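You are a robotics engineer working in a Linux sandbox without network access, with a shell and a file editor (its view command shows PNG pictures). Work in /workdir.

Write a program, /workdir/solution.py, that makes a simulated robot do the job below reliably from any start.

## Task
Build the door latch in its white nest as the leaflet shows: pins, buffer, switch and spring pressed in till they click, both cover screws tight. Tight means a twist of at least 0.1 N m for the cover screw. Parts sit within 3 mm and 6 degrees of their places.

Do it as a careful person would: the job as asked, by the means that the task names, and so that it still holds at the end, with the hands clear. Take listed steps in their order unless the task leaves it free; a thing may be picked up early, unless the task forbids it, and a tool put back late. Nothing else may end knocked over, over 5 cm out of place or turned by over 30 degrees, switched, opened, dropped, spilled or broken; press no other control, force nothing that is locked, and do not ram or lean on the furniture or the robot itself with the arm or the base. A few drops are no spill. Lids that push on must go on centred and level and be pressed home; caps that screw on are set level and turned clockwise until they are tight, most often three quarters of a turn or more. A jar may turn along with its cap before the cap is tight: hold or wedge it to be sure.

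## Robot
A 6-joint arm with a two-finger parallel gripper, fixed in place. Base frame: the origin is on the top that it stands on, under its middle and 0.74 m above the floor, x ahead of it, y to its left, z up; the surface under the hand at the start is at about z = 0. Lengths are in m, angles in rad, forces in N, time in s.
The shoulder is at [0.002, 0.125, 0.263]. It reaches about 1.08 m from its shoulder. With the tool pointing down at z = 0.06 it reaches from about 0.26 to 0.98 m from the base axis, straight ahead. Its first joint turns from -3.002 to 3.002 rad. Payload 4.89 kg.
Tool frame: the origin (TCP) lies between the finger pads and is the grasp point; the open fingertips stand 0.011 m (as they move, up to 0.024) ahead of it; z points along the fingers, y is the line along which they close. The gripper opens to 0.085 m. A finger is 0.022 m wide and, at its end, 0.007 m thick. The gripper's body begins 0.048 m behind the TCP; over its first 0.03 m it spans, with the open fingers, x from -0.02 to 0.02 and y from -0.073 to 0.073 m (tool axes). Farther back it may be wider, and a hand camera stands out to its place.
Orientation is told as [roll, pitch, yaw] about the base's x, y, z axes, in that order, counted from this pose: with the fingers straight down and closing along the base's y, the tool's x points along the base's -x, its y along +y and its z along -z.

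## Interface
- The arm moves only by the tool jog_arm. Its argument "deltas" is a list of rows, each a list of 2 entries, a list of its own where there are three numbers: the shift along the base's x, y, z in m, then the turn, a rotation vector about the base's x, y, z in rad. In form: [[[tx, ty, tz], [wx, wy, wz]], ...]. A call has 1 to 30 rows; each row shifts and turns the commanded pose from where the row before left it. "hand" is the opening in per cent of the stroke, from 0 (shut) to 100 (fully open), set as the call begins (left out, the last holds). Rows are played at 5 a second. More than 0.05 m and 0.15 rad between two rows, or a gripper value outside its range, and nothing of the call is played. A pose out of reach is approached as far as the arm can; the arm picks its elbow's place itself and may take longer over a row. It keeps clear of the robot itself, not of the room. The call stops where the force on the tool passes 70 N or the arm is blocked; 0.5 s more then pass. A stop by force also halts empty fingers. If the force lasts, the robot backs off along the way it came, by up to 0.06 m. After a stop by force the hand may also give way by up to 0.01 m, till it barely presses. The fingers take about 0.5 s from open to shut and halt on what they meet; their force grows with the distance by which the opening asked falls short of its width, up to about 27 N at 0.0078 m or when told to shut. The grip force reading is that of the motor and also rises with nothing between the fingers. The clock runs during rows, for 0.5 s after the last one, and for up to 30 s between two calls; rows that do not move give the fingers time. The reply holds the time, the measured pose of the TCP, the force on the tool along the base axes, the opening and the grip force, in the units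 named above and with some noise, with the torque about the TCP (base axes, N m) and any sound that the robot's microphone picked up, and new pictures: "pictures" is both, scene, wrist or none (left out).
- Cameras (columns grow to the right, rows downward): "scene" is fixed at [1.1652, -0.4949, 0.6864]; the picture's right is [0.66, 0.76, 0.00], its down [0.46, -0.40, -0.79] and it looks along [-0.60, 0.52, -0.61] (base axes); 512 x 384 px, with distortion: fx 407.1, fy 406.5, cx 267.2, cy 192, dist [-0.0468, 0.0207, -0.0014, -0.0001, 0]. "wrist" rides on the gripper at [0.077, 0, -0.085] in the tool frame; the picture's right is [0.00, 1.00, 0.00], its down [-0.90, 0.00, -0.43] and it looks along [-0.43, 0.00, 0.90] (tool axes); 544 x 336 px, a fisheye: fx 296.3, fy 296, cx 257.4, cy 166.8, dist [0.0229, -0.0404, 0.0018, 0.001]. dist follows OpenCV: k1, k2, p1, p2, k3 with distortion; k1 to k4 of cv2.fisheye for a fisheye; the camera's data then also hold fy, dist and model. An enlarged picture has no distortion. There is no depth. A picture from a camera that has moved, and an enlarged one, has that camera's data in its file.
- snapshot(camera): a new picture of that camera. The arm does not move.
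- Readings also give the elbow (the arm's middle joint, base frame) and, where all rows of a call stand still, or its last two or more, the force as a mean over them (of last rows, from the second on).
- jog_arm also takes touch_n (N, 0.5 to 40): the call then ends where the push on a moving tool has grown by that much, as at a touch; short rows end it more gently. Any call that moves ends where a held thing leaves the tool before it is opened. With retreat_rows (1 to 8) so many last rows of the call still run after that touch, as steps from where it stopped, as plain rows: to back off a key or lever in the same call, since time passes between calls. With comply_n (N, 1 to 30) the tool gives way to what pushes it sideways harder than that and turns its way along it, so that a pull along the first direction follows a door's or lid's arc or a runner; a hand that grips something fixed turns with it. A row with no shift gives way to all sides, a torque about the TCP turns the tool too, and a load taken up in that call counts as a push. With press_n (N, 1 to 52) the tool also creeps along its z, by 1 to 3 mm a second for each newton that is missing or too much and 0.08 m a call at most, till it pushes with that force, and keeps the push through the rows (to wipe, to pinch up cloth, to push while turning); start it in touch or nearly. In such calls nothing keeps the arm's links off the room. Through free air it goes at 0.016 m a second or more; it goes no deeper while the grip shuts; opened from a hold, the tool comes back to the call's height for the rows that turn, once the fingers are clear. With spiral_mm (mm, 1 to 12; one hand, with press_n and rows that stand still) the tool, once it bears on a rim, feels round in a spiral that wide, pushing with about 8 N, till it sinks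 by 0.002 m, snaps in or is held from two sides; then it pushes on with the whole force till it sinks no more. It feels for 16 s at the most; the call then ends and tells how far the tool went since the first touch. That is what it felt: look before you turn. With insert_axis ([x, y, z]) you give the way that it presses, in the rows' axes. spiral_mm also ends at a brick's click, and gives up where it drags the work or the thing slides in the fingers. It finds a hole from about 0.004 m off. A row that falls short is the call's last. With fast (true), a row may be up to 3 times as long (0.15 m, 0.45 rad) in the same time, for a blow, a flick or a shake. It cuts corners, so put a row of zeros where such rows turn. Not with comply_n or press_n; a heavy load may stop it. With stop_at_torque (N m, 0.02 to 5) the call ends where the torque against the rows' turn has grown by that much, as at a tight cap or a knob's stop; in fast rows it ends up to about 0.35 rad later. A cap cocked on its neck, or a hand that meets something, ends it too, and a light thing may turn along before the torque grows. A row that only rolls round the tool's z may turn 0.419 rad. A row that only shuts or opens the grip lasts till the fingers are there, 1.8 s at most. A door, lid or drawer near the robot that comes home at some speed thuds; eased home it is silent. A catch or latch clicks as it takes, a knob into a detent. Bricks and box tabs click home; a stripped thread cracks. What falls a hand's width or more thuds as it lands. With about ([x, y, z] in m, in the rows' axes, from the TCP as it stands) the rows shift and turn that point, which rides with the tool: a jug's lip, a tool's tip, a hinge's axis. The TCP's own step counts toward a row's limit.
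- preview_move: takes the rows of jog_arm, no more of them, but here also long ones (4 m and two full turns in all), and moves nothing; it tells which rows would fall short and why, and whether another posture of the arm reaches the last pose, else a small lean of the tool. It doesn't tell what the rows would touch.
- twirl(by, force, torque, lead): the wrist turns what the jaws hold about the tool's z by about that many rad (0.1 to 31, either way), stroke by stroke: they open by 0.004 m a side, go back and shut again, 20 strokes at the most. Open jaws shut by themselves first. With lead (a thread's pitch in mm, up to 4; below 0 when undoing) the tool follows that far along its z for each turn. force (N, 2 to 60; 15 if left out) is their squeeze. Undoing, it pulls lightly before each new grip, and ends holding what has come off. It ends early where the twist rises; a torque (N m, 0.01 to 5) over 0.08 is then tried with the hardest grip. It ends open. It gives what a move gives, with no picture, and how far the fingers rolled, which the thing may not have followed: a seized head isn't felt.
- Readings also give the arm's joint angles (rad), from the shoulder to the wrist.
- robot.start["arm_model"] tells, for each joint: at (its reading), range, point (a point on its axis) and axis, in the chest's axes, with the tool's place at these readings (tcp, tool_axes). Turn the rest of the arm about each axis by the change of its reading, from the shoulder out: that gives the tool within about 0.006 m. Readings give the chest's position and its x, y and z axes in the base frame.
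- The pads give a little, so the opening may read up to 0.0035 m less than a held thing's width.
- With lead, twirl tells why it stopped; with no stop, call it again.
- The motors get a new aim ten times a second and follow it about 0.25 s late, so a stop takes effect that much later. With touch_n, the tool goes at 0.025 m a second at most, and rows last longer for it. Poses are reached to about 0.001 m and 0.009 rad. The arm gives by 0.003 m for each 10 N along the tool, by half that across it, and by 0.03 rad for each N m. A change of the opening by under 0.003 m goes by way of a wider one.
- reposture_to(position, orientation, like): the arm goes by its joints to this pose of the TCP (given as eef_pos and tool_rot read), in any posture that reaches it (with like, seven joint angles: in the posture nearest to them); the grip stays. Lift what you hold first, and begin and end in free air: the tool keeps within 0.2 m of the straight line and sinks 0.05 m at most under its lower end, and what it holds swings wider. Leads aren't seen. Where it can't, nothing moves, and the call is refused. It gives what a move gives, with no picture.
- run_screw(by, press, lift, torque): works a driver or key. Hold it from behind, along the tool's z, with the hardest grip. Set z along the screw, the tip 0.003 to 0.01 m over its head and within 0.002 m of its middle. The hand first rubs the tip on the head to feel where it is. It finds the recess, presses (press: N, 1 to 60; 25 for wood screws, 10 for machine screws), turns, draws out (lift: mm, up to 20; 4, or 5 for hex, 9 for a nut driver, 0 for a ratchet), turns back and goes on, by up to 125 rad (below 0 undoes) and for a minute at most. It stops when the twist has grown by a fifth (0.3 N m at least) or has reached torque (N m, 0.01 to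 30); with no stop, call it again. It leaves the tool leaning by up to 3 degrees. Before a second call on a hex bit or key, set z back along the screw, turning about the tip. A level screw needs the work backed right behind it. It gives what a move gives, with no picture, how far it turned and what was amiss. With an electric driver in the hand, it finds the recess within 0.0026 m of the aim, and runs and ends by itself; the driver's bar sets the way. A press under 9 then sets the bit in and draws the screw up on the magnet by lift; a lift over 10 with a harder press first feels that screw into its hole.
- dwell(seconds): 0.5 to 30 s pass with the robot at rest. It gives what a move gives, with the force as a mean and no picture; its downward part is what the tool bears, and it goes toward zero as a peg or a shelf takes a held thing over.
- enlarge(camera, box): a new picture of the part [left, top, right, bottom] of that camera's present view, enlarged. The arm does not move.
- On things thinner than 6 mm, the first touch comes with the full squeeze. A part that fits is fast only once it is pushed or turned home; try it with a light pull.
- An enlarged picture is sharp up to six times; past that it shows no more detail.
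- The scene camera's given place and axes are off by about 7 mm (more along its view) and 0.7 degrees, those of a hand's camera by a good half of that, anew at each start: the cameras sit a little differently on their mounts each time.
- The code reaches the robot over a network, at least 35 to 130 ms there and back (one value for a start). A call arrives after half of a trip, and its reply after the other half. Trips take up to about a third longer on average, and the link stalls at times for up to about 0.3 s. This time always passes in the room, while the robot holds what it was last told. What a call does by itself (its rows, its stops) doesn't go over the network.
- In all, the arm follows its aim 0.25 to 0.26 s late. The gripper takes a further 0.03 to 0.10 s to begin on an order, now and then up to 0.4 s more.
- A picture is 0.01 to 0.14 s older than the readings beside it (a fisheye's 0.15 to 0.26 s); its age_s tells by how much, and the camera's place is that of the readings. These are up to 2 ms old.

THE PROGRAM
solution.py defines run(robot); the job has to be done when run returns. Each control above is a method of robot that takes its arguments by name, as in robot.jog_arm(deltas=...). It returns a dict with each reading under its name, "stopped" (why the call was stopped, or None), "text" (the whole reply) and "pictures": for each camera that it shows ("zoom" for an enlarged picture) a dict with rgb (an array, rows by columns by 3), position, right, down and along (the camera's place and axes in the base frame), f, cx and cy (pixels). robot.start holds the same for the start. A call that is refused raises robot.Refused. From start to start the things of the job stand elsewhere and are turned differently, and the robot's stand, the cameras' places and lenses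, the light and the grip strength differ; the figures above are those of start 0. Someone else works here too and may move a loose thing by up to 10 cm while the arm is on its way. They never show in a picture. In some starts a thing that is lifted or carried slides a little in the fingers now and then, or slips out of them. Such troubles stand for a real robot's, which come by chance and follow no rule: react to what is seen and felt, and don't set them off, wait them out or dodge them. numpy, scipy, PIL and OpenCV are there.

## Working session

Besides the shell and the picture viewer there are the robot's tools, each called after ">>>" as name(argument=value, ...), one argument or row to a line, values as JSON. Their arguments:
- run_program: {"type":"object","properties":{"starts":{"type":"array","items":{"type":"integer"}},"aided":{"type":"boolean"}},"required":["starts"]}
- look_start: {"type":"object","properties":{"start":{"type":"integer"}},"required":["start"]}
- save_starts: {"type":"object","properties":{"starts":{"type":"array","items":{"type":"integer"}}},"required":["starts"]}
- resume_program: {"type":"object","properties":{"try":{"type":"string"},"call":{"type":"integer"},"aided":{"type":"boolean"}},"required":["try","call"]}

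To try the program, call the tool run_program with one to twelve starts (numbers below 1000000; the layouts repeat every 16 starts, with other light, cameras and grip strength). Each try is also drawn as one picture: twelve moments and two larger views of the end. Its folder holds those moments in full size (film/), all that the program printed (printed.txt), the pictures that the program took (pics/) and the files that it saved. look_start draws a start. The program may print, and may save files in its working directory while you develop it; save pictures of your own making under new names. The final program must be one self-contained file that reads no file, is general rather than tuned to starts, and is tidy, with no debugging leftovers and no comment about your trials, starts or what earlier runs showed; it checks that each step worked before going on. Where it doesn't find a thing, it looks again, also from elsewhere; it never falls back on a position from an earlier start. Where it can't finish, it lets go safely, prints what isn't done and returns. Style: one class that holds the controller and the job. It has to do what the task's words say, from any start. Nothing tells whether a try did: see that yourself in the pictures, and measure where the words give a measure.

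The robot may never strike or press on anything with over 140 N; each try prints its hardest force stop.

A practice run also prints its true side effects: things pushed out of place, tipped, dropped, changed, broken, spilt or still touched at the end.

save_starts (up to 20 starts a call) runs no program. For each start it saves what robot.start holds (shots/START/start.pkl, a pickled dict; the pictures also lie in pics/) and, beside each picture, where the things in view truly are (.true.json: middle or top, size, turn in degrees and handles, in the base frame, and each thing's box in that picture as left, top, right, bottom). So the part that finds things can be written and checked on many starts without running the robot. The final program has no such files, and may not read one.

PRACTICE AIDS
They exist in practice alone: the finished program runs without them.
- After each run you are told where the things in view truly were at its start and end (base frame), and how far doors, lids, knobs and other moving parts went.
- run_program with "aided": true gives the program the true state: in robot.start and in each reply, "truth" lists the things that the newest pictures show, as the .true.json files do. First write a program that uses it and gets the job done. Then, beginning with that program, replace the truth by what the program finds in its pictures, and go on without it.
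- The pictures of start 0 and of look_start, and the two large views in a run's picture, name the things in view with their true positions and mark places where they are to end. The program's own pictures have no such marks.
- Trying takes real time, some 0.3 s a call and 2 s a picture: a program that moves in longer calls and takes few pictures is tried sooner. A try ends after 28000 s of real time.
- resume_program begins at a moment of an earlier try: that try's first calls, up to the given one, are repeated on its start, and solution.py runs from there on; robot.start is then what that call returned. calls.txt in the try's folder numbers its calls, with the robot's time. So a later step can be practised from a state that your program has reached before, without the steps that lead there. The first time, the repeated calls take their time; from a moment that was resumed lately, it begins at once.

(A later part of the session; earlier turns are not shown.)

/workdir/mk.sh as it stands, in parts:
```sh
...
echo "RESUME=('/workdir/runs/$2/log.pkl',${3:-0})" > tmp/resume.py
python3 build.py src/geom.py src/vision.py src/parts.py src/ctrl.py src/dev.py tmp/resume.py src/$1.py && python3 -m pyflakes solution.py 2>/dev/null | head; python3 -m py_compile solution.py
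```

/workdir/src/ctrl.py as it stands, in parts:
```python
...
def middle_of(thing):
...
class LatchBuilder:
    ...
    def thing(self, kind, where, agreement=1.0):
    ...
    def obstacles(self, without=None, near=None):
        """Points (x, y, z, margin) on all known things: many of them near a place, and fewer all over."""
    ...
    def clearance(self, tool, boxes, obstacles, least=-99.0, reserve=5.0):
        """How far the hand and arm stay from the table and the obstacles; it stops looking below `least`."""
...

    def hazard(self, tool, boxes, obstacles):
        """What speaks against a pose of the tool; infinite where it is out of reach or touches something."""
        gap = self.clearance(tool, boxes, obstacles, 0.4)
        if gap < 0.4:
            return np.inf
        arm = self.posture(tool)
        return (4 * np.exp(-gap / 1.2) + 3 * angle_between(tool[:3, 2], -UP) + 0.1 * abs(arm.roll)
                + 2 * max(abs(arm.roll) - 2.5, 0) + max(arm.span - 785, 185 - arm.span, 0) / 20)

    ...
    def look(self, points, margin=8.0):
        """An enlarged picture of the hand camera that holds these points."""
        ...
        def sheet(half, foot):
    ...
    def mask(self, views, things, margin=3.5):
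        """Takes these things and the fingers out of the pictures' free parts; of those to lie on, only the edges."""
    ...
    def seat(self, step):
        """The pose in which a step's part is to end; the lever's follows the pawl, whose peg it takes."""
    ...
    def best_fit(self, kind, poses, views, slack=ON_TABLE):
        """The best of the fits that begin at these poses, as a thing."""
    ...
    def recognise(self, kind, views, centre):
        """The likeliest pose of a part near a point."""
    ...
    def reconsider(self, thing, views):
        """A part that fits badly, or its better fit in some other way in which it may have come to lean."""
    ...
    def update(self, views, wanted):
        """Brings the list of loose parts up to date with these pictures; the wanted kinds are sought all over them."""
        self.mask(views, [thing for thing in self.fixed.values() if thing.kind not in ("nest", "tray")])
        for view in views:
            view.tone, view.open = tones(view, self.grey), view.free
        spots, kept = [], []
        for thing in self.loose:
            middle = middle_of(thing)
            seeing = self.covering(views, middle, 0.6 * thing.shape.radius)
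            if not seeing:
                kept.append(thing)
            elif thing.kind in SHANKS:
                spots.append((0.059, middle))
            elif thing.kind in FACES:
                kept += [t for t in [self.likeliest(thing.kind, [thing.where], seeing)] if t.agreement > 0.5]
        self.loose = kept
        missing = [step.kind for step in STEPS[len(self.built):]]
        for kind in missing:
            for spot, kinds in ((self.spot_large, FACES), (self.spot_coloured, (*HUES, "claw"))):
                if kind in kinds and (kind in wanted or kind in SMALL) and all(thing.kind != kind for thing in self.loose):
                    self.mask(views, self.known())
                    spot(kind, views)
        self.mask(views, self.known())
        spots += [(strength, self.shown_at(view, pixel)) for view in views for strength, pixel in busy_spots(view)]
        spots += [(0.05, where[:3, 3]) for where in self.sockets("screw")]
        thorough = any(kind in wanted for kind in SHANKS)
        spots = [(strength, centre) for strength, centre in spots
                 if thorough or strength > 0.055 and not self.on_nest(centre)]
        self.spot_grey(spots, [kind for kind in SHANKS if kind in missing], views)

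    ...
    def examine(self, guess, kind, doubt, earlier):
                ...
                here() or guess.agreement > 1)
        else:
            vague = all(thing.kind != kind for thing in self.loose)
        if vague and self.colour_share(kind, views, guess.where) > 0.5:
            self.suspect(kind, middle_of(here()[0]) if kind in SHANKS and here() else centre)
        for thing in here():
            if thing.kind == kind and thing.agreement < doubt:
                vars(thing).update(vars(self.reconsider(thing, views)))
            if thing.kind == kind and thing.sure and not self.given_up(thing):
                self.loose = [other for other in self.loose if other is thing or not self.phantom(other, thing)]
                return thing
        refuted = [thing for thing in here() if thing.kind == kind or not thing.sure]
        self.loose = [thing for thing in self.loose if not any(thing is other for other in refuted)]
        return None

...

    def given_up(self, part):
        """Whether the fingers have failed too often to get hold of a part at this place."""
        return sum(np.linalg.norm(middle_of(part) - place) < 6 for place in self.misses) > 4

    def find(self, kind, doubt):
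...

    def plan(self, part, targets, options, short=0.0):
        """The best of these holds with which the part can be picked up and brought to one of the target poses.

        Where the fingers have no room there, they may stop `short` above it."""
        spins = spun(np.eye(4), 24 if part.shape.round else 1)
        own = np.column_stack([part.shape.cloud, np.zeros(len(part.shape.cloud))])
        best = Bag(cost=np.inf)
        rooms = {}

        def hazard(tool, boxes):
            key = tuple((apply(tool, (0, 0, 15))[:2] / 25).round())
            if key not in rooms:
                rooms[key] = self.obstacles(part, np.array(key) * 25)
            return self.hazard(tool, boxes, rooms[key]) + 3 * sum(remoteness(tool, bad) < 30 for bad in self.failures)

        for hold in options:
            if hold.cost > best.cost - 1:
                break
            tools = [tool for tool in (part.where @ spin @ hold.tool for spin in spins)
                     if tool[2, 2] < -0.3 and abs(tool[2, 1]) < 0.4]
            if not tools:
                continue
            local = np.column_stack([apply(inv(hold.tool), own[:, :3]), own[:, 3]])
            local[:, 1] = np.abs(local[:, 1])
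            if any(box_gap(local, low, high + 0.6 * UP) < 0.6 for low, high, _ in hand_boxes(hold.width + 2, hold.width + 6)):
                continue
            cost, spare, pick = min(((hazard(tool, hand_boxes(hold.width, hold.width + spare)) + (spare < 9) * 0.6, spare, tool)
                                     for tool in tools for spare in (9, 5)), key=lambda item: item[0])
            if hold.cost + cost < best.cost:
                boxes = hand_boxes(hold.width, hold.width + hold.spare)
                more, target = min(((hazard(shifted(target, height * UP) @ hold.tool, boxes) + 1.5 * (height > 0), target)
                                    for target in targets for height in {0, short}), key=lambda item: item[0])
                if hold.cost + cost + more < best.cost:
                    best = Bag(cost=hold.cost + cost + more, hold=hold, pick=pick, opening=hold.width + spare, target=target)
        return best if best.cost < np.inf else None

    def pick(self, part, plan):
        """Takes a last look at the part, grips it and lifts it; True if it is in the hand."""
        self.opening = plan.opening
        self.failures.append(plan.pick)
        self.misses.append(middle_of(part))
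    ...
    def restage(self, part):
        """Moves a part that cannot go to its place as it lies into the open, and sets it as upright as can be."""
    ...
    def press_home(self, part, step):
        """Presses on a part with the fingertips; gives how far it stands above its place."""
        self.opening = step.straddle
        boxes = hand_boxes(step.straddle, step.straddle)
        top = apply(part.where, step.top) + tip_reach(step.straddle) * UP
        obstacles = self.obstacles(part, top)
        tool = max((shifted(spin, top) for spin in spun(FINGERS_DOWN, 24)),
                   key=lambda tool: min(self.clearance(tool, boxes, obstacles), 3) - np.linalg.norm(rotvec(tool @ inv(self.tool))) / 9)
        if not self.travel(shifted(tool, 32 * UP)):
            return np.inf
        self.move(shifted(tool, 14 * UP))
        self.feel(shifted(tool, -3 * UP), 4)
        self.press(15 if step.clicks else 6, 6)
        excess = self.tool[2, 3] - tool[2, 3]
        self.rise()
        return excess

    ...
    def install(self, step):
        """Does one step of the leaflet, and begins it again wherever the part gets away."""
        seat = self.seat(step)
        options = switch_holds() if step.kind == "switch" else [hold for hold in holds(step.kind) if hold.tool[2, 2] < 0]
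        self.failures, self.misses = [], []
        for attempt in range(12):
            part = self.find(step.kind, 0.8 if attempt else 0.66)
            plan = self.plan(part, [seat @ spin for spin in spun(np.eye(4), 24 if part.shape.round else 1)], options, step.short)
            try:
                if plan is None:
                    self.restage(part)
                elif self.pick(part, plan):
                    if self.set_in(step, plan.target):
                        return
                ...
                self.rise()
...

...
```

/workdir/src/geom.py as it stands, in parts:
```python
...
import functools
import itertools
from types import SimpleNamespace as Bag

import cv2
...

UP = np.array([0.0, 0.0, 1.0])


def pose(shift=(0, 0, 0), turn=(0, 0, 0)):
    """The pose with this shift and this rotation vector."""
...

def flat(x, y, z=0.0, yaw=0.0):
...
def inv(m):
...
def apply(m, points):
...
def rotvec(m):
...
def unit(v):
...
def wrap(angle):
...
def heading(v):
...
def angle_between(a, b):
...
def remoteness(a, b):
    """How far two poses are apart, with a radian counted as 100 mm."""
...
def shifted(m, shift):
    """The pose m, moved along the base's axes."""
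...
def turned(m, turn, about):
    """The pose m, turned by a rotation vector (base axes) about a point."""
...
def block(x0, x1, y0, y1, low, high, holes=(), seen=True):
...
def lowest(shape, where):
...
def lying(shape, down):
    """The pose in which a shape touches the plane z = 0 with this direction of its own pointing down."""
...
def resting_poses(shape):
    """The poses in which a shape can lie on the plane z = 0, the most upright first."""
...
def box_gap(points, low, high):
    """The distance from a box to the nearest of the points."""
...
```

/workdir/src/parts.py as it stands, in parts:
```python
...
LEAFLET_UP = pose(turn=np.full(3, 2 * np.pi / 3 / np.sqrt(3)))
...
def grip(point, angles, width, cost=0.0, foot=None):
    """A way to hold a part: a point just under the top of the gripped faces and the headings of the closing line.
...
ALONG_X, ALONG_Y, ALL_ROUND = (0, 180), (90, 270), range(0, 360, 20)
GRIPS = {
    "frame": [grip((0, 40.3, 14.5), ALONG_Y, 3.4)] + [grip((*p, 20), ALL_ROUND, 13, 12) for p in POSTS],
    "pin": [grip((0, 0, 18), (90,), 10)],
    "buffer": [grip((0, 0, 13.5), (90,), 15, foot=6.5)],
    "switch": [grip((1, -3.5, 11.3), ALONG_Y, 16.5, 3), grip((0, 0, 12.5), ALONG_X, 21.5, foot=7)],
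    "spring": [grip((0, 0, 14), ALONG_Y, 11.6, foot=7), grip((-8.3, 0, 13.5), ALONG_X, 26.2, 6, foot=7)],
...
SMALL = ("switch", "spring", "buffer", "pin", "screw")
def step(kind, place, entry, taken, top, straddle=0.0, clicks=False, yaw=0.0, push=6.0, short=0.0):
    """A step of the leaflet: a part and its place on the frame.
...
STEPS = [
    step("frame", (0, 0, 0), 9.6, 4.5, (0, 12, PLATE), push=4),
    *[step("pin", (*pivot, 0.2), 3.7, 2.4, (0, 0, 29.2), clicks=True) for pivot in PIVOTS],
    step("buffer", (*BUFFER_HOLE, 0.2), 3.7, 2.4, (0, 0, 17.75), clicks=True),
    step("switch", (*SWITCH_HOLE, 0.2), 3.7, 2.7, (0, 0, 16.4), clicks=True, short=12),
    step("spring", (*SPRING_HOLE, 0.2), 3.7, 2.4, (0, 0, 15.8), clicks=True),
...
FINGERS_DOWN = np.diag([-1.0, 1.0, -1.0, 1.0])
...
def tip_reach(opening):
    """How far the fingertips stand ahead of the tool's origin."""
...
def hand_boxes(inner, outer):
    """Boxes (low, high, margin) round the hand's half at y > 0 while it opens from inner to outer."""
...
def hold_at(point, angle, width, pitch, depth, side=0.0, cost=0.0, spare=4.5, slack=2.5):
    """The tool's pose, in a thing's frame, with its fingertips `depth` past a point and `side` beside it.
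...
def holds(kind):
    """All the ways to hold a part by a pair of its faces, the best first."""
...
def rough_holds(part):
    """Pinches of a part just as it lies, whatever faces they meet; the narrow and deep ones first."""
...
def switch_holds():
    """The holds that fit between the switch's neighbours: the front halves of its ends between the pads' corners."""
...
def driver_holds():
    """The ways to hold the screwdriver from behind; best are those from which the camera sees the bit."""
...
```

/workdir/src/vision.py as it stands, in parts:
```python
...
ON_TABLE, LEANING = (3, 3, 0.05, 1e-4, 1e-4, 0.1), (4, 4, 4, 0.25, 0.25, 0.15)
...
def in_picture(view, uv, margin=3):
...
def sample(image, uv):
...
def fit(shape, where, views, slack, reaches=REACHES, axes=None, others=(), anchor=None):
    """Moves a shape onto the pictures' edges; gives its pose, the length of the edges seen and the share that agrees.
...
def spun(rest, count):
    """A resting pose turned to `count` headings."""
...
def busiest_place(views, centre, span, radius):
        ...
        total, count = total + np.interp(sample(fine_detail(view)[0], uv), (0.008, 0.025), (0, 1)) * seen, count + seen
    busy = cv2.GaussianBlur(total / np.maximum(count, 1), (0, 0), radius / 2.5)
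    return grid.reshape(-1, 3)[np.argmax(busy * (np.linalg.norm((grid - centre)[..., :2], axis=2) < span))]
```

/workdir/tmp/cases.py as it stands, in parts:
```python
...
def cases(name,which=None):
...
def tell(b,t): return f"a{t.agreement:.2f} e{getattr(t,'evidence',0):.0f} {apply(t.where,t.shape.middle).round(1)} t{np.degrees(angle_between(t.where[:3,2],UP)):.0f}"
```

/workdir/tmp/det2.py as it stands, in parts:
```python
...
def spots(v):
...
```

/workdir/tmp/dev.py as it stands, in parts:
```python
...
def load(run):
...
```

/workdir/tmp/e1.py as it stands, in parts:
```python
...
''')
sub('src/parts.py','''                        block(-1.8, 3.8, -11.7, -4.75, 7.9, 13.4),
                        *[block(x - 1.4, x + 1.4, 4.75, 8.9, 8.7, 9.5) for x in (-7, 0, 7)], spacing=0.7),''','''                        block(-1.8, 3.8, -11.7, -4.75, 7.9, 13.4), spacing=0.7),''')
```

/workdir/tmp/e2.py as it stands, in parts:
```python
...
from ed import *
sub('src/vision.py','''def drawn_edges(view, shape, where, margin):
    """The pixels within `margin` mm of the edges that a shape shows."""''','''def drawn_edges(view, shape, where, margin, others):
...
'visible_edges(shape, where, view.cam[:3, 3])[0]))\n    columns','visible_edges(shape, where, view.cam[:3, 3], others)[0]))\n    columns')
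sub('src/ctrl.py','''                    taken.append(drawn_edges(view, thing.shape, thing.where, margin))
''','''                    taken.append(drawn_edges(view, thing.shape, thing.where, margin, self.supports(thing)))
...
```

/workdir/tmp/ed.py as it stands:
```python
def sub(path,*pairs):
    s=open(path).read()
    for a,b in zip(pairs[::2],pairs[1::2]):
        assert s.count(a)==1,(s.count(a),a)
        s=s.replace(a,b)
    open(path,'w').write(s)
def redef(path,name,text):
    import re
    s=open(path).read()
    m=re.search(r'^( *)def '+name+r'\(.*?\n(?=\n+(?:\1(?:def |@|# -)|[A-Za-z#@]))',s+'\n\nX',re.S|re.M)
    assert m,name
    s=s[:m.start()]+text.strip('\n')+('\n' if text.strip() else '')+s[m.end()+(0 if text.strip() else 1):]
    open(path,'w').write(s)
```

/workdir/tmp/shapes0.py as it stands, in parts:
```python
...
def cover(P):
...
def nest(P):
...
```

View /workdir/tmp/a.png

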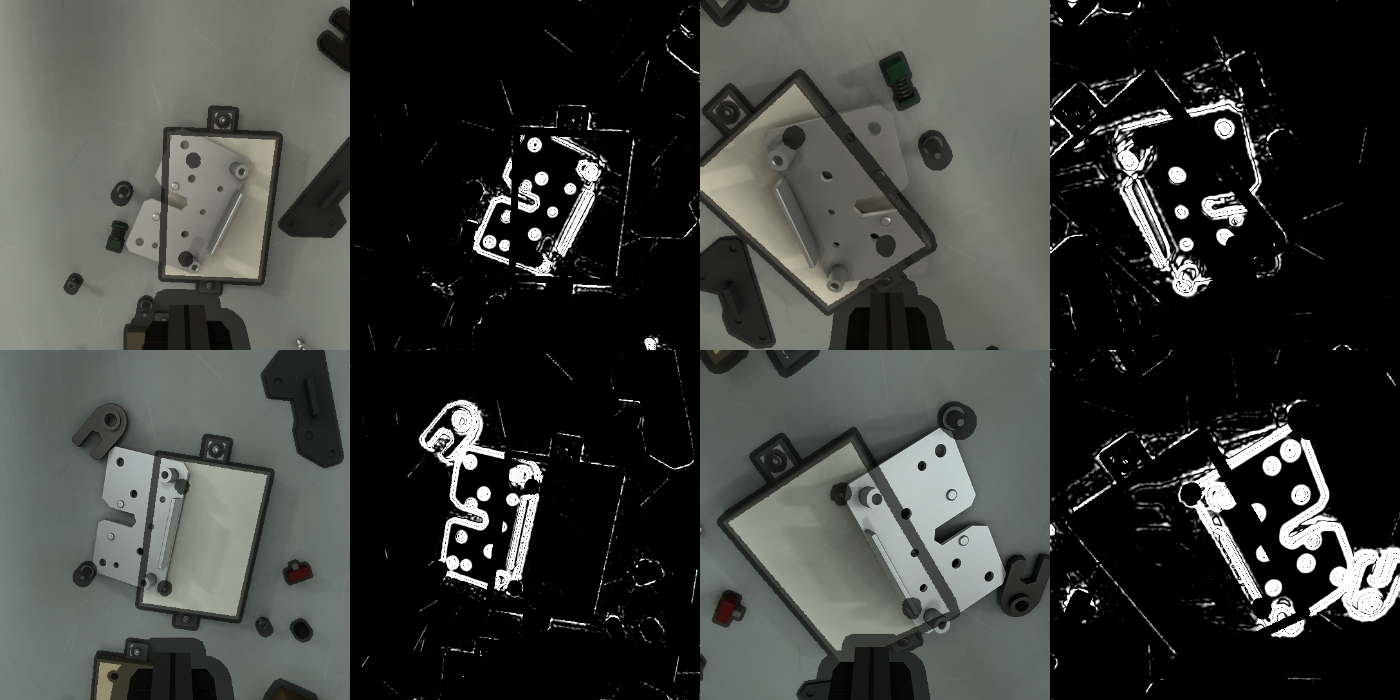

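```bash
cd /workdir && cat > tmp/e3.py <<'E'
import sys; sys.path.insert(0,'tmp')
from ed import *
sub('src/vision.py','(0, 0), radius / 2.5)','(0, 0), radius / 1.8)')
sub('src/ctrl.py','''        spots, kept = [], []
''','''        spots, kept, sought = [], [], {*wanted, *SMALL, *(thing.kind for thing in self.loose)}
''','''kind in kinds and (kind in wanted or kind in SMALL) and all(''','''kind in kinds and kind in sought and all(''')
E
python3 tmp/e3.py; export OMP_NUM_THREADS=1 OPENBLAS_NUM_THREADS=1; (python3 tmp/x7.py | cut -c1-40 > tmp/o1.txt 2>&1 &) ; cat > tmp/x9.py <<'E'
from cases import *
import os
P=pickle.load(open('tmp/poses.pkl','rb')) if os.path.exists('tmp/poses.pkl') else {}
for i,b,s in cases('set1',eval(sys.argv[1])):
    V,kind,c=s['V'],s['kind'],s['c']; b.loose=[t for t in b.loose if t.agreement>0.62 and np.linalg.norm(middle_of(t)-c)>15]
    b.rests={k:resting_poses(b.shapes[k]) for k in GRIPS}; b.failures=[]; b.misses=[]
    if i not in P:
        b.mask(V,[*b.fixed.values(),*b.built]); t=b.reconsider(b.recognise(kind,V,c),V); P[i]=t.where; pickle.dump(P,open('tmp/poses.pkl','wb'))
    t=b.thing(kind,P[i]); b.loose.append(t); step=STEPS[len(b.built)]; assert step.kind==kind
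    options = switch_holds() if step.kind == "switch" else [hold for hold in holds(step.kind) if hold.tool[2, 2] < 0]
    t0=time.time(); p=b.plan(t,[b.seat(step)@spin for spin in spun(np.eye(4),24 if t.shape.round else 1)],options,step.short)
    def say(p): return f"cost {p.cost:.1f} lean {np.degrees(angle_between(p.pick[:3,2],-UP)):.0f} -> lean {np.degrees(angle_between((p.target@p.hold.tool)[:3,2],-UP)):.0f} tilt {np.degrees(angle_between(p.target[:3,2],UP)):.0f} w {p.hold.width:.1f}"
    if p: print(i,kind,tell(b,t),'direct',say(p),round(time.time()-t0),flush=True)
    else:
        got=[]; b.pick=lambda part,plan: got.append(plan); b.restage(t); del b.pick
        print(i,kind,tell(b,t),'restage',got and say(got[0]),round(time.time()-t0),flush=True)
E
python3 tmp/x9.py "[2,3,4,6,13,14,15,16,18]"; cat tmp/o1.txt
```

```text
2 pin a1.00 e0 [626.6  83.3  35.5] t24 direct cost 1.9 lean 24 -> lean 0 tilt 0 w 10.0 1
3 screw a1.00 e0 [504.1 192.8  47.7] t63 direct cost 8.2 lean 63 -> lean 0 tilt 0 w 11.0 3
4 screw a1.00 e0 [740.7  83.9   6.2] t103 restage [] 4
6 pin a1.00 e0 [445.3 129.2  24.9] t98 restage cost 6.3 lean 0 -> lean 0 tilt 98 w 14.0 3
13 switch a1.00 e0 [551.   66.    6.9] t90 restage cost 18.0 lean 1 -> lean 0 tilt 90 w 21.5 3
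14 switch a1.00 e0 [512.7 390.5   8.2] t90 restage cost 15.3 lean 0 -> lean 0 tilt 90 w 21.5 4
15 frame a1.00 e0 [491.2 189.7  41.2] t10 direct cost 0.3 lean 10 -> lean 0 tilt 0 w 3.4 0
16 frame a1.00 e0 [488.4 199.1  26.1] t21 direct cost 0.8 lean 21 -> lean 0 tilt 0 w 3.4 0
18 cover a1.00 e0 [729.  223.7  13. ] t141 restage cost 6.5 lean 0 -> lean 0 tilt 141 w 23.4 1
040_start66 2 [ 7.81 18.81] 3@484,354 pi
040_start67 2 [1.81 7.81] screw:0.32@538
040_start72 2 [-12.19  -3.19] :0.36@321,
040_start75 2 [ 6.81 -3.19]  buffer:0.75
040_start71 2 [-8.07  1.93] .60@972,111(
040_start74 2 [50.93 52.93] screw:0.36@2
```

```bash
cd /workdir && export OMP_NUM_THREADS=1 OPENBLAS_NUM_THREADS=1; cat > tmp/x10.py <<'E'
from cases import *
P=pickle.load(open('tmp/poses.pkl','rb'))
def say(p): return f"[cost {p.cost:.1f} lean {np.degrees(angle_between(p.pick[:3,2],-UP)):.0f}->{np.degrees(angle_between((p.target@p.hold.tool)[:3,2],-UP)):.0f} tilt {np.degrees(angle_between(p.target[:3,2],UP)):.0f} w {p.hold.width:.1f}]"
for i,b,s in cases('set1',eval(sys.argv[1])):
    V,kind,c=s['V'],s['kind'],s['c']; b.loose=[t for t in b.loose if t.agreement>0.62 and np.linalg.norm(middle_of(t)-c)>15]
    b.rests={k:resting_poses(b.shapes[k]) for k in GRIPS}; b.failures=[]; b.misses=[]
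    t=b.thing(kind,P[i]); b.loose.append(t); step=STEPS[len(b.built)]
    options = switch_holds() if step.kind == "switch" else [hold for hold in holds(step.kind) if hold.tool[2, 2] < 0]
    out=[]
    if i==4:
        H=rough_holds(t); ob=b.obstacles(t,c)
        g=sorted([(round(b.clearance(t.where@h.tool,hand_boxes(h.width,h.width+5),ob),1),round(h.width,1),round(h.cost,1)) for h in H])[::-1]; print(len(H),g[:8])
    for k in range(4):
        p=b.plan(t,[b.seat(step)@spin for spin in spun(np.eye(4),24 if t.shape.round else 1)],options,step.short)
        if p: out.append('direct'+say(p)); break
        got=[]; b.pick=lambda part,plan: got.append(plan); b.restage(t); del b.pick
        if not got: out.append('NONE'); break
        out.append(say(got[0])); t.where=got[0].target
    print(i,kind,*out,flush=True)
E
python3 tmp/x10.py "[4,6,13,14,18]"
```

```text
1238 [(np.float64(-0.1), np.float64(8.5), np.float64(8.9)), (np.float64(-0.3), np.float64(15.8), np.float64(9.9)), (np.float64(-1.4), np.float64(16.2), np.float64(11.5)), (np.float64(-1.5), np.float64(17.1), np.float64(10.3)), (np.float64(-1.5), np.float64(17.1), np.float64(10.3)), (np.float64(-1.5), np.float64(17.1), np.float64(10.3)), (np.float64(-1.5), np.float64(17.1), np.float64(10.3)), (np.float64(-1.5), np.float64(17.1), np.float64(8.9))]
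4 screw NONE
6 pin [cost 6.3 lean 0->0 tilt 98 w 14.0] direct[cost 20.1 lean 53->45 tilt 0 w 10.0]
13 switch [cost 18.0 lean 1->0 tilt 90 w 21.5] [cost 15.0 lean 60->30 tilt 0 w 21.5] direct[cost 4.0 lean 0->0 tilt 0 w 21.5]
14 switch [cost 15.3 lean 0->0 tilt 90 w 21.5] [cost 15.0 lean 60->30 tilt 0 w 21.5] direct[cost 3.9 lean 0->0 tilt 0 w 21.5]
18 cover [cost 6.5 lean 0->0 tilt 141 w 23.4] [cost 18.8 lean 40->54 tilt 78 w 20.1] direct[cost 11.7 lean 68->10 tilt 0 w 31.6]
```

```bash
cd /workdir && cat > tmp/e4.py <<'E'
import sys; sys.path.insert(0,'tmp')
from ed import *
sub('src/ctrl.py','''    def hazard(self, tool, boxes, obstacles):
        """What speaks against a pose of the tool; infinite where it is out of reach or touches something."""
        gap = self.clearance(tool, boxes, obstacles, 0.4)
        if gap < 0.4:
''','''    def hazard(self, tool, boxes, obstacles, least=0.4):
        """What speaks against a pose of the tool; infinite where it is out of reach or too near to something."""
        gap = self.clearance(tool, boxes, obstacles, least)
        if gap < least:
''','''    def given_up(self, part):
        """Whether the fingers have failed too often to get hold of a part at this place."""
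        return sum(np.linalg.norm(middle_of(part) - place) < 6 for place in self.misses) > 4
''','''    def missed(self, part):
        """How often the fingers have failed to get hold of a part where it lies."""
        return sum(np.linalg.norm(middle_of(part) - place) < 6 for place in self.misses)
''','not self.given_up(thing)','self.missed(thing) < 6')
redef('src/ctrl.py','plan','''    def plan(self, part, targets, options, short=0.0):
        """The best of these holds with which the part can be picked up and brought to one of the target poses.

        Where the fingers have no room there, they may stop `short` above it.  For a part that is hard to get at,
        they may go into the margin round its neighbours."""
        spins = spun(np.eye(4), 24 if part.shape.round else 1)
        own = np.column_stack([part.shape.cloud, np.zeros(len(part.shape.cloud))])
        best, rooms, margin = Bag(cost=np.inf), {}, 0.4 - 0.4 * min(self.missed(part), 4)

        def hazard(tool, boxes, least=0.4):
            key = tuple((apply(tool, (0, 0, 15))[:2] / 25).round())
            if key not in rooms:
                rooms[key] = self.obstacles(part, np.array(key) * 25)
            failed = sum(remoteness(tool, bad) < 30 for bad in self.failures)
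            return self.hazard(tool, boxes, rooms[key], least) + 3 * failed

        for hold in options:
            if hold.cost > best.cost - 1:
                break
            tools = [tool for tool in (part.where @ spin @ hold.tool for spin in spins)
                     if tool[2, 2] < -0.3 and abs(tool[2, 1]) < 0.45]
            if not tools:
                continue
            local = np.column_stack([apply(inv(hold.tool), own[:, :3]), own[:, 3]])
            local[:, 1] = np.abs(local[:, 1])
            boxes = hand_boxes(hold.width + 2, hold.width + 6)
            if any(box_gap(local, low, high + 0.6 * UP) < 0.6 for low, high, _ in boxes):
                continue
            picks = [(hazard(tool, hand_boxes(hold.width, hold.width + spare), margin) + more, spare, tool)
                     for tool in tools for spare, more in ((9, 0), (5, 0.6))]
            cost, spare, pick = min(picks, key=first_of)
            if hold.cost + cost < best.cost:
                boxes = hand_boxes(hold.width, hold.width + hold.spare)
                more, target = min(((hazard(shifted(target, height * UP) @ hold.tool, boxes) + 1.5 * (height > 0), target)
                                    for target in targets for height in {0, short}), key=first_of)
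                cost += hold.cost + more
                if cost < best.cost:
                    best = Bag(cost=cost, hold=hold, pick=pick, opening=hold.width + spare, target=target)
        return best if best.cost < np.inf else None
''')
sub('src/geom.py','''def pose(shift''','''first_of, agreement_of, evidence_of = itemgetter(0), attrgetter("agreement"), attrgetter("evidence")


def pose(shift''','import itertools\n','import itertools\nfrom operator import attrgetter, itemgetter\n')
sub('src/geom.py','''UP = np.array([0.0, 0.0, 1.0])


first_of''','''UP = np.array([0.0, 0.0, 1.0])
first_of''')
import re
for f in ('src/ctrl.py','src/vision.py','src/parts.py'):
    s=open(f).read()
    s=re.sub(r'key=lambda (\w+): \1\[0\]\)','key=first_of)',s)
    s=re.sub(r'key=lambda (\w+): -\1\[0\]\)','key=first_of, reverse=True)',s)
    s=re.sub(r'key=lambda (\w+): \1\.(agreement|evidence)\)',r'key=\2_of)',s)
    s=re.sub(r'key=lambda (\w+): -\1\.(agreement|evidence)\)',r'key=\2_of, reverse=True)',s)
    open(f,'w').write(s)
E
python3 tmp/e4.py; awk 'length>120{print FILENAME":"FNR": "$0}' src/geom.py src/vision.py src/parts.py src/ctrl.py | sed 's/  */ /3' | cut -c1-175
```

```text
src/geom.py:274:     return [lying(shape, np.r_[np.sqrt(1 - z * z) * np.array([np.cos(a), np.sin(a)]), z]) for z, a in zip(heights, sides)]
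src/vision.py:196:         poses = [turned(best.where, dice.normal(0, spread, 3), apply(best.where, pivot)) for pivot in dice.choice(pivots, 10)]
src/vision.py:198:         best = max([best] + [fit(shape, start, views, LEANING, reaches, others=others) for start in [best.where] + poses],
src/vision.py:233:     clear = np.clip((strength - 0.8) / 4, 0, 1) * ridge * in_picture(view, uv) * sample(view.free, uv) / (xx + yy + 1e-6)
src/parts.py:53:                         block(-21.35, 21.35, -13, 13, 125.1, 189.45), block(-20.5, 20.5, -20.5, 20.5, 110, 220, seen=False),
src/parts.py:94:     "pawl": [grip((0, 0, 7.5), (-20, -12, 160, 168), 21.6, foot=2.5), grip((-5.8, -26, 7.5), ALONG_X, 11.6, 1, foot=2.5),
src/parts.py:175:                 found.append(hold_at((*grip.point[:2], grip.foot), angle, grip.width, pitch + np.pi, depth, side, cost + 20))
src/ctrl.py:211:         """The lowest way to a pose that keeps clear of everything, the more so away from its ends; None if none does."""
src/ctrl.py:280:         view.screens = [(self.shapes["finger"], view.tool @ flat(0, 0, 0, side) @ flat(0, opening / 2, tip_reach(opening))
src/ctrl.py:306:                 cost += 5 * sum(max(0.55 - angle_between(eye - target, view.cam[:3, 3] - target), 0) * 4 for view in avoid)
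src/ctrl.py:356:         score, where = locate(paper, sheet(203, 8), sheet(222, -24), nest[:3, 3], 600, 5, np.radians(np.arange(0, 360, 2)))
src/ctrl.py:465:         thing.sure = thing.agreement > 0.52 and any(np.linalg.norm((view.cam - best.where)[:3, 3]) < 300 for view in views)
src/ctrl.py:473:         return [shifted(where, (height - lowest(shape, where)) * ray / ray[2]) for height in np.arange(0, 1.3 * top + 1, 5)]
src/ctrl.py:577:             fine, coarse = (cv2.GaussianBlur(colour.astype(np.float32), (0, 0), share * radius * scale) for share in (0.2, 0.8))
src/ctrl.py:635:         """Looks for a part that has gone: round the place where it was, on the nest, then ever farther over the table."""
src/ctrl.py:643:             xs, ys = ((-330, -110, 110, 330), (110, -140)) if effort < 4 else ((-440, -220, 0, 220, 440), (190, -30, -250))
src/ctrl.py:762:                 more, target = min(((hazard(shifted(target, height * UP) @ hold.tool, boxes) + 1.5 * (height > 0), target)
src/ctrl.py:777:         seen = self.best_fit(part.kind, [part.where], [self.look(apply(part.where, part.shape.hull))], (1, 1, *ON_TABLE[2:]))
src/ctrl.py:869:         return spots[np.argmax(np.minimum(room, 110) + np.minimum(beyond, 170) - np.abs(np.linalg.norm(spots, axis=1) - 480) / 6)]
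src/ctrl.py:872:         """Poses in which a shape, turned like this, touches the table at a spot; if it lies, its foot is to the robot."""
src/ctrl.py:875:         return [where for where in poses if abs(where[2, 2]) > 0.9 or abs(wrap(heading(where[:3, 2]) - heading(spot))) < 0.6]
src/ctrl.py:891:             ways = [(pose(turn=angle * unit(axis)) @ part.where, holds(part.kind)) for angle in (2, 1.8) for axis in axes] + ways
src/ctrl.py:951:                    key=lambda tool: min(self.clearance(tool, boxes, obstacles), 3) - np.linalg.norm(rotvec(tool @ inv(self.tool))) / 9)
src/ctrl.py:1022:         options = switch_holds() if step.kind == "switch" else [hold for hold in holds(step.kind) if hold.tool[2, 2] < 0]
src/ctrl.py:1026:             plan = self.plan(part, [seat @ spin for spin in spun(np.eye(4), 24 if part.shape.round else 1)], options, step.short)
src/ctrl.py:1073:             cost, hold = min(((hold.cost + sum(self.hazard(shifted(rest, height * UP) @ hold.tool, hand_boxes(42, 66), obstacles)
src/ctrl.py:1095:             rest = max((block @ spin for spin in spun(np.eye(4), 2)), key=lambda where: where[:3, 0] @ self.held.origin[:3, 0])
src/ctrl.py:1157:         """Runs a screw down with the bit, stroke by stroke of the wrist, till it is tight with its head on the cover."""
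```

```bash
cd /workdir && cat > tmp/e5.py <<'E'
import sys; sys.path.insert(0,'tmp')
from ed import *
sub('src/geom.py','''    return [lying(shape, np.r_[np.sqrt(1 - z * z) * np.array([np.cos(a), np.sin(a)]), z]) for z, a in zip(heights, sides)]''',
'''    radii = np.sqrt(1 - heights ** 2)
    return [lying(shape, down) for down in np.column_stack([radii * np.cos(sides), radii * np.sin(sides), heights])]''')
sub('src/vision.py','''        poses = [turned(best.where, dice.normal(0, spread, 3), apply(best.where, pivot)) for pivot in dice.choice(pivots, 10)]
''','''        poses = [best.where] + [turned(best.where, dice.normal(0, spread, 3), apply(best.where, pivot))
                                for pivot in dice.choice(pivots, 10)]
''','''        best = max([best] + [fit(shape, start, views, LEANING, reaches, others=others) for start in [best.where] + poses],
                   key=evidence_of)''','''        best = max([best] + [fit(shape, start, views, LEANING, reaches, others=others) for start in poses],
                   key=evidence_of)''',
'''    clear = np.clip((strength - 0.8) / 4, 0, 1) * ridge * in_picture(view, uv) * sample(view.free, uv) / (xx + yy + 1e-6)
''','''    free = in_picture(view, uv) * sample(view.free, uv)
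    clear = np.clip((strength - 0.8) / 4, 0, 1) * ridge * free / (xx + yy + 1e-6)
''')
sub('src/parts.py','''125.1, 189.45), block(-20.5''','''125.1, 189.45),
                        block(-20.5''','''21.6, foot=2.5), grip((-5.8, -26, 7.5), ALONG_X, 11.6, 1, foot=2.5),
             grip(''','''21.6, foot=2.5),
             grip((-5.8, -26, 7.5), ALONG_X, 11.6, 1, foot=2.5), grip(''',
'''                found.append(hold_at((*grip.point[:2], grip.foot), angle, grip.width, pitch + np.pi, depth, side, cost + 20))
''','''                below = (*grip.point[:2], grip.foot)
                found.append(hold_at(below, angle, grip.width, pitch + np.pi, depth, side, cost + 20))
''')
sub('src/ctrl.py','''"""The lowest way to a pose that keeps clear of everything, the more so away from its ends; None if none does."""''',
'''"""The lowest way to a pose that keeps clear of everything, the more so away from its ends; or None."""''',
'''        view.screens = [(self.shapes["finger"], view.tool @ flat(0, 0, 0, side) @ flat(0, opening / 2, tip_reach(opening))
                         @ LEAFLET_UP) for side in (0, np.pi)]
''','''        finger = flat(0, opening / 2, tip_reach(opening)) @ LEAFLET_UP
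        view.screens = [(self.shapes["finger"], view.tool @ side @ finger) for side in spun(np.eye(4), 2)]
''',
'''cost += 5 * sum(max(0.55 - angle_between(eye - target, view.cam[:3, 3] - target), 0) * 4 for view in avoid)''',
'''cost += 20 * sum(max(0.55 - angle_between(eye - target, view.cam[:3, 3] - target), 0) for view in avoid)''',
'''sheet(222, -24), nest[:3, 3], 600, 5, np.radians(np.arange(0, 360, 2)))''','''sheet(222, -24), nest[:3, 3], 600, 5, np.radians(range(0, 360, 2)))''',
'''        thing.sure = thing.agreement > 0.52 and any(np.linalg.norm((view.cam - best.where)[:3, 3]) < 300 for view in views)
''','''        close = any(np.linalg.norm((view.cam - best.where)[:3, 3]) < 300 for view in views)
        thing.sure = close and thing.agreement > 0.52
''',
'''        return [shifted(where, (height - lowest(shape, where)) * ray / ray[2]) for height in np.arange(0, 1.3 * top + 1, 5)]
''','''        heights = np.arange(0, 1.3 * top + 1, 5) - lowest(shape, where)
        return [shifted(where, height * ray / ray[2]) for height in heights]
''',
'''(0, 0), share * radius * scale) for share in (0.2, 0.8))''','''(0, 0), share * radius * scale)
                            for share in (0.2, 0.8))''',
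'''"""Looks for a part that has gone: round the place where it was, on the nest, then ever farther over the table."""''',
'''"""Looks for a part that has gone: round the place where it was, on the nest, then ever farther out."""''',
'''            xs, ys = ((-330, -110, 110, 330), (110, -140)) if effort < 4 else ((-440, -220, 0, 220, 440), (190, -30, -250))
''','''            xs, ys = (range(-330, 331, 220), (110, -140)) if effort < 4 else (range(-440, 441, 220), (190, -30, -250))
''',
'''                more, target = min(((hazard(shifted(target, height * UP) @ hold.tool, boxes) + 1.5 * (height > 0), target)
                                    for target in targets for height in {0, short}), key=first_of)
''','''                places = [(hazard(shifted(target, height * UP) @ hold.tool, boxes) + 1.5 * (height > 0), target)
                          for target in targets for height in {0, short}]
                more, target = min(places, key=first_of)
''',
'''        seen = self.best_fit(part.kind, [part.where], [self.look(apply(part.where, part.shape.hull))], (1, 1, *ON_TABLE[2:]))
''','''        view = self.look(apply(part.where, part.shape.hull))
        seen = self.best_fit(part.kind, [part.where], [view], (1, 1, *ON_TABLE[2:]))
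''',
'''        return spots[np.argmax(np.minimum(room, 110) + np.minimum(beyond, 170) - np.abs(np.linalg.norm(spots, axis=1) - 480) / 6)]
''','''        stretch = np.abs(np.linalg.norm(spots, axis=1) - 480)
        return spots[np.argmax(np.minimum(room, 110) + np.minimum(beyond, 170) - stretch / 6)]
''',
'''"""Poses in which a shape, turned like this, touches the table at a spot; if it lies, its foot is to the robot."""''',
'''"""Poses in which a shape, turned like this, touches the table at a spot, with its foot to the robot."""''',
'''        return [where for where in poses if abs(where[2, 2]) > 0.9 or abs(wrap(heading(where[:3, 2]) - heading(spot))) < 0.6]
''','''        return [where for where in poses
                if abs(where[2, 2]) > 0.9 or abs(wrap(heading(where[:3, 2]) - heading(spot))) < 0.6]
''',
'''            ways = [(pose(turn=angle * unit(axis)) @ part.where, holds(part.kind)) for angle in (2, 1.8) for axis in axes] + ways
''','''            ways[:0] = [(pose(turn=angle * unit(axis)) @ part.where, holds(part.kind))
                        for angle in (2, 1.8) for axis in axes]
''',
'''        tool = max((shifted(spin, top) for spin in spun(FINGERS_DOWN, 24)),
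                   key=lambda tool: min(self.clearance(tool, boxes, obstacles), 3) - np.linalg.norm(rotvec(tool @ inv(self.tool))) / 9)
''','''
        def merit(tool):
            return min(self.clearance(tool, boxes, obstacles), 3) - np.linalg.norm(rotvec(tool @ inv(self.tool))) / 9

        tool = max((shifted(spin, top) for spin in spun(FINGERS_DOWN, 24)), key=merit)
''',
'''        seat = self.seat(step)
        options = switch_holds() if step.kind == "switch" else [hold for hold in holds(step.kind) if hold.tool[2, 2] < 0]
''','''        seats = [self.seat(step) @ spin for spin in spun(np.eye(4), 24 if self.shapes[step.kind].round else 1)]
        options = switch_holds() if step.kind == "switch" else [h for h in holds(step.kind) if h.tool[2, 2] < 0]
''','''self.plan(part, [seat @ spin for spin in spun(np.eye(4), 24 if part.shape.round else 1)], options, step.short)''','''self.plan(part, seats, options, step.short)''',
'''            cost, hold = min(((hold.cost + sum(self.hazard(shifted(rest, height * UP) @ hold.tool, hand_boxes(42, 66), obstacles)
                                               for height in (0, 72)), hold) for hold in driver_holds()), key=first_of)
''','''            ends, boxes = (rest, shifted(rest, 72 * UP)), hand_boxes(42, 66)
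            cost, hold = min(((hold.cost + sum(self.hazard(end @ hold.tool, boxes, obstacles) for end in ends), hold)
                              for hold in driver_holds()), key=first_of)
''',
'''            rest = max((block @ spin for spin in spun(np.eye(4), 2)), key=lambda where: where[:3, 0] @ self.held.origin[:3, 0])
''','''            rest = block @ flat(0, 0, 0, np.pi * (block[:3, 0] @ self.held.origin[:3, 0] < 0))
''',
'''"""Runs a screw down with the bit, stroke by stroke of the wrist, till it is tight with its head on the cover."""''',
'''"""Runs a screw down, stroke by stroke of the wrist, till it is tight with its head on the cover."""''')
E
python3 tmp/e5.py; awk 'length>120{print FILENAME":"FNR": "$0}' src/geom.py src/vision.py src/parts.py src/ctrl.py | cut -c1-175; cat build.py; ./mk.sh x_drop; export OMP_NUM_THREADS=1 OPENBLAS_NUM_THREADS=1; python3 tmp/x10.py "[6,13]"; sed -n 1,12p tmp/dry.py
```

```text
import sys,re
out=[]
for f in sys.argv[1:]:
    s=open(f).read()
    s=re.sub(r'^from (geom|vision|parts|ctrl|dev) import \*\n','',s,flags=re.M)
    out.append(s.strip('\n'))
open('solution.py','w').write('\n\n\n'.join(out)+'\n')
6 pin [cost 6.3 lean 0->0 tilt 98 w 14.0] direct[cost 20.1 lean 53->45 tilt 0 w 10.0]
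13 switch [cost 18.0 lean 1->0 tilt 90 w 21.5] [cost 15.0 lean 60->30 tilt 0 w 21.5] direct[cost 4.0 lean 0->0 tilt 0 w 21.5]
import sys,time; sys.path.insert(0,'/workdir/tmp')
from rep import *
RUNS={0:'034_start0',1:'035_start1',3:'034_start3',4:'036_start20',5:'035_start5',6:'034_start6',7:'036_start23',8:'036_start24',9:'036_start25',10:'035_start10',11:'036_start27',12:'034_start12',13:'036_start29',14:'036_start30',15:'036_start31'}
def topple(sh,w):
    down=-w[2,:3]
    h=lambda d:((sh.hull-sh.centre)@unit(d)).max()
    for it in range(400):
        n=min([unit(down+0.01*np.array(e)) for e in itertools.product((-1,0,1),repeat=3)],key=h)
        if h(n)>h(down)-1e-6: break
        down=n
    ax=np.cross(w[:3,:3]@down,-UP); w=turned(w,unit(ax)*angle_between(w[:3,:3]@down,-UP),apply(w,sh.centre))
    return shifted(w,(0,0,-apply(w,sh.hull)[:,2].min()))
```

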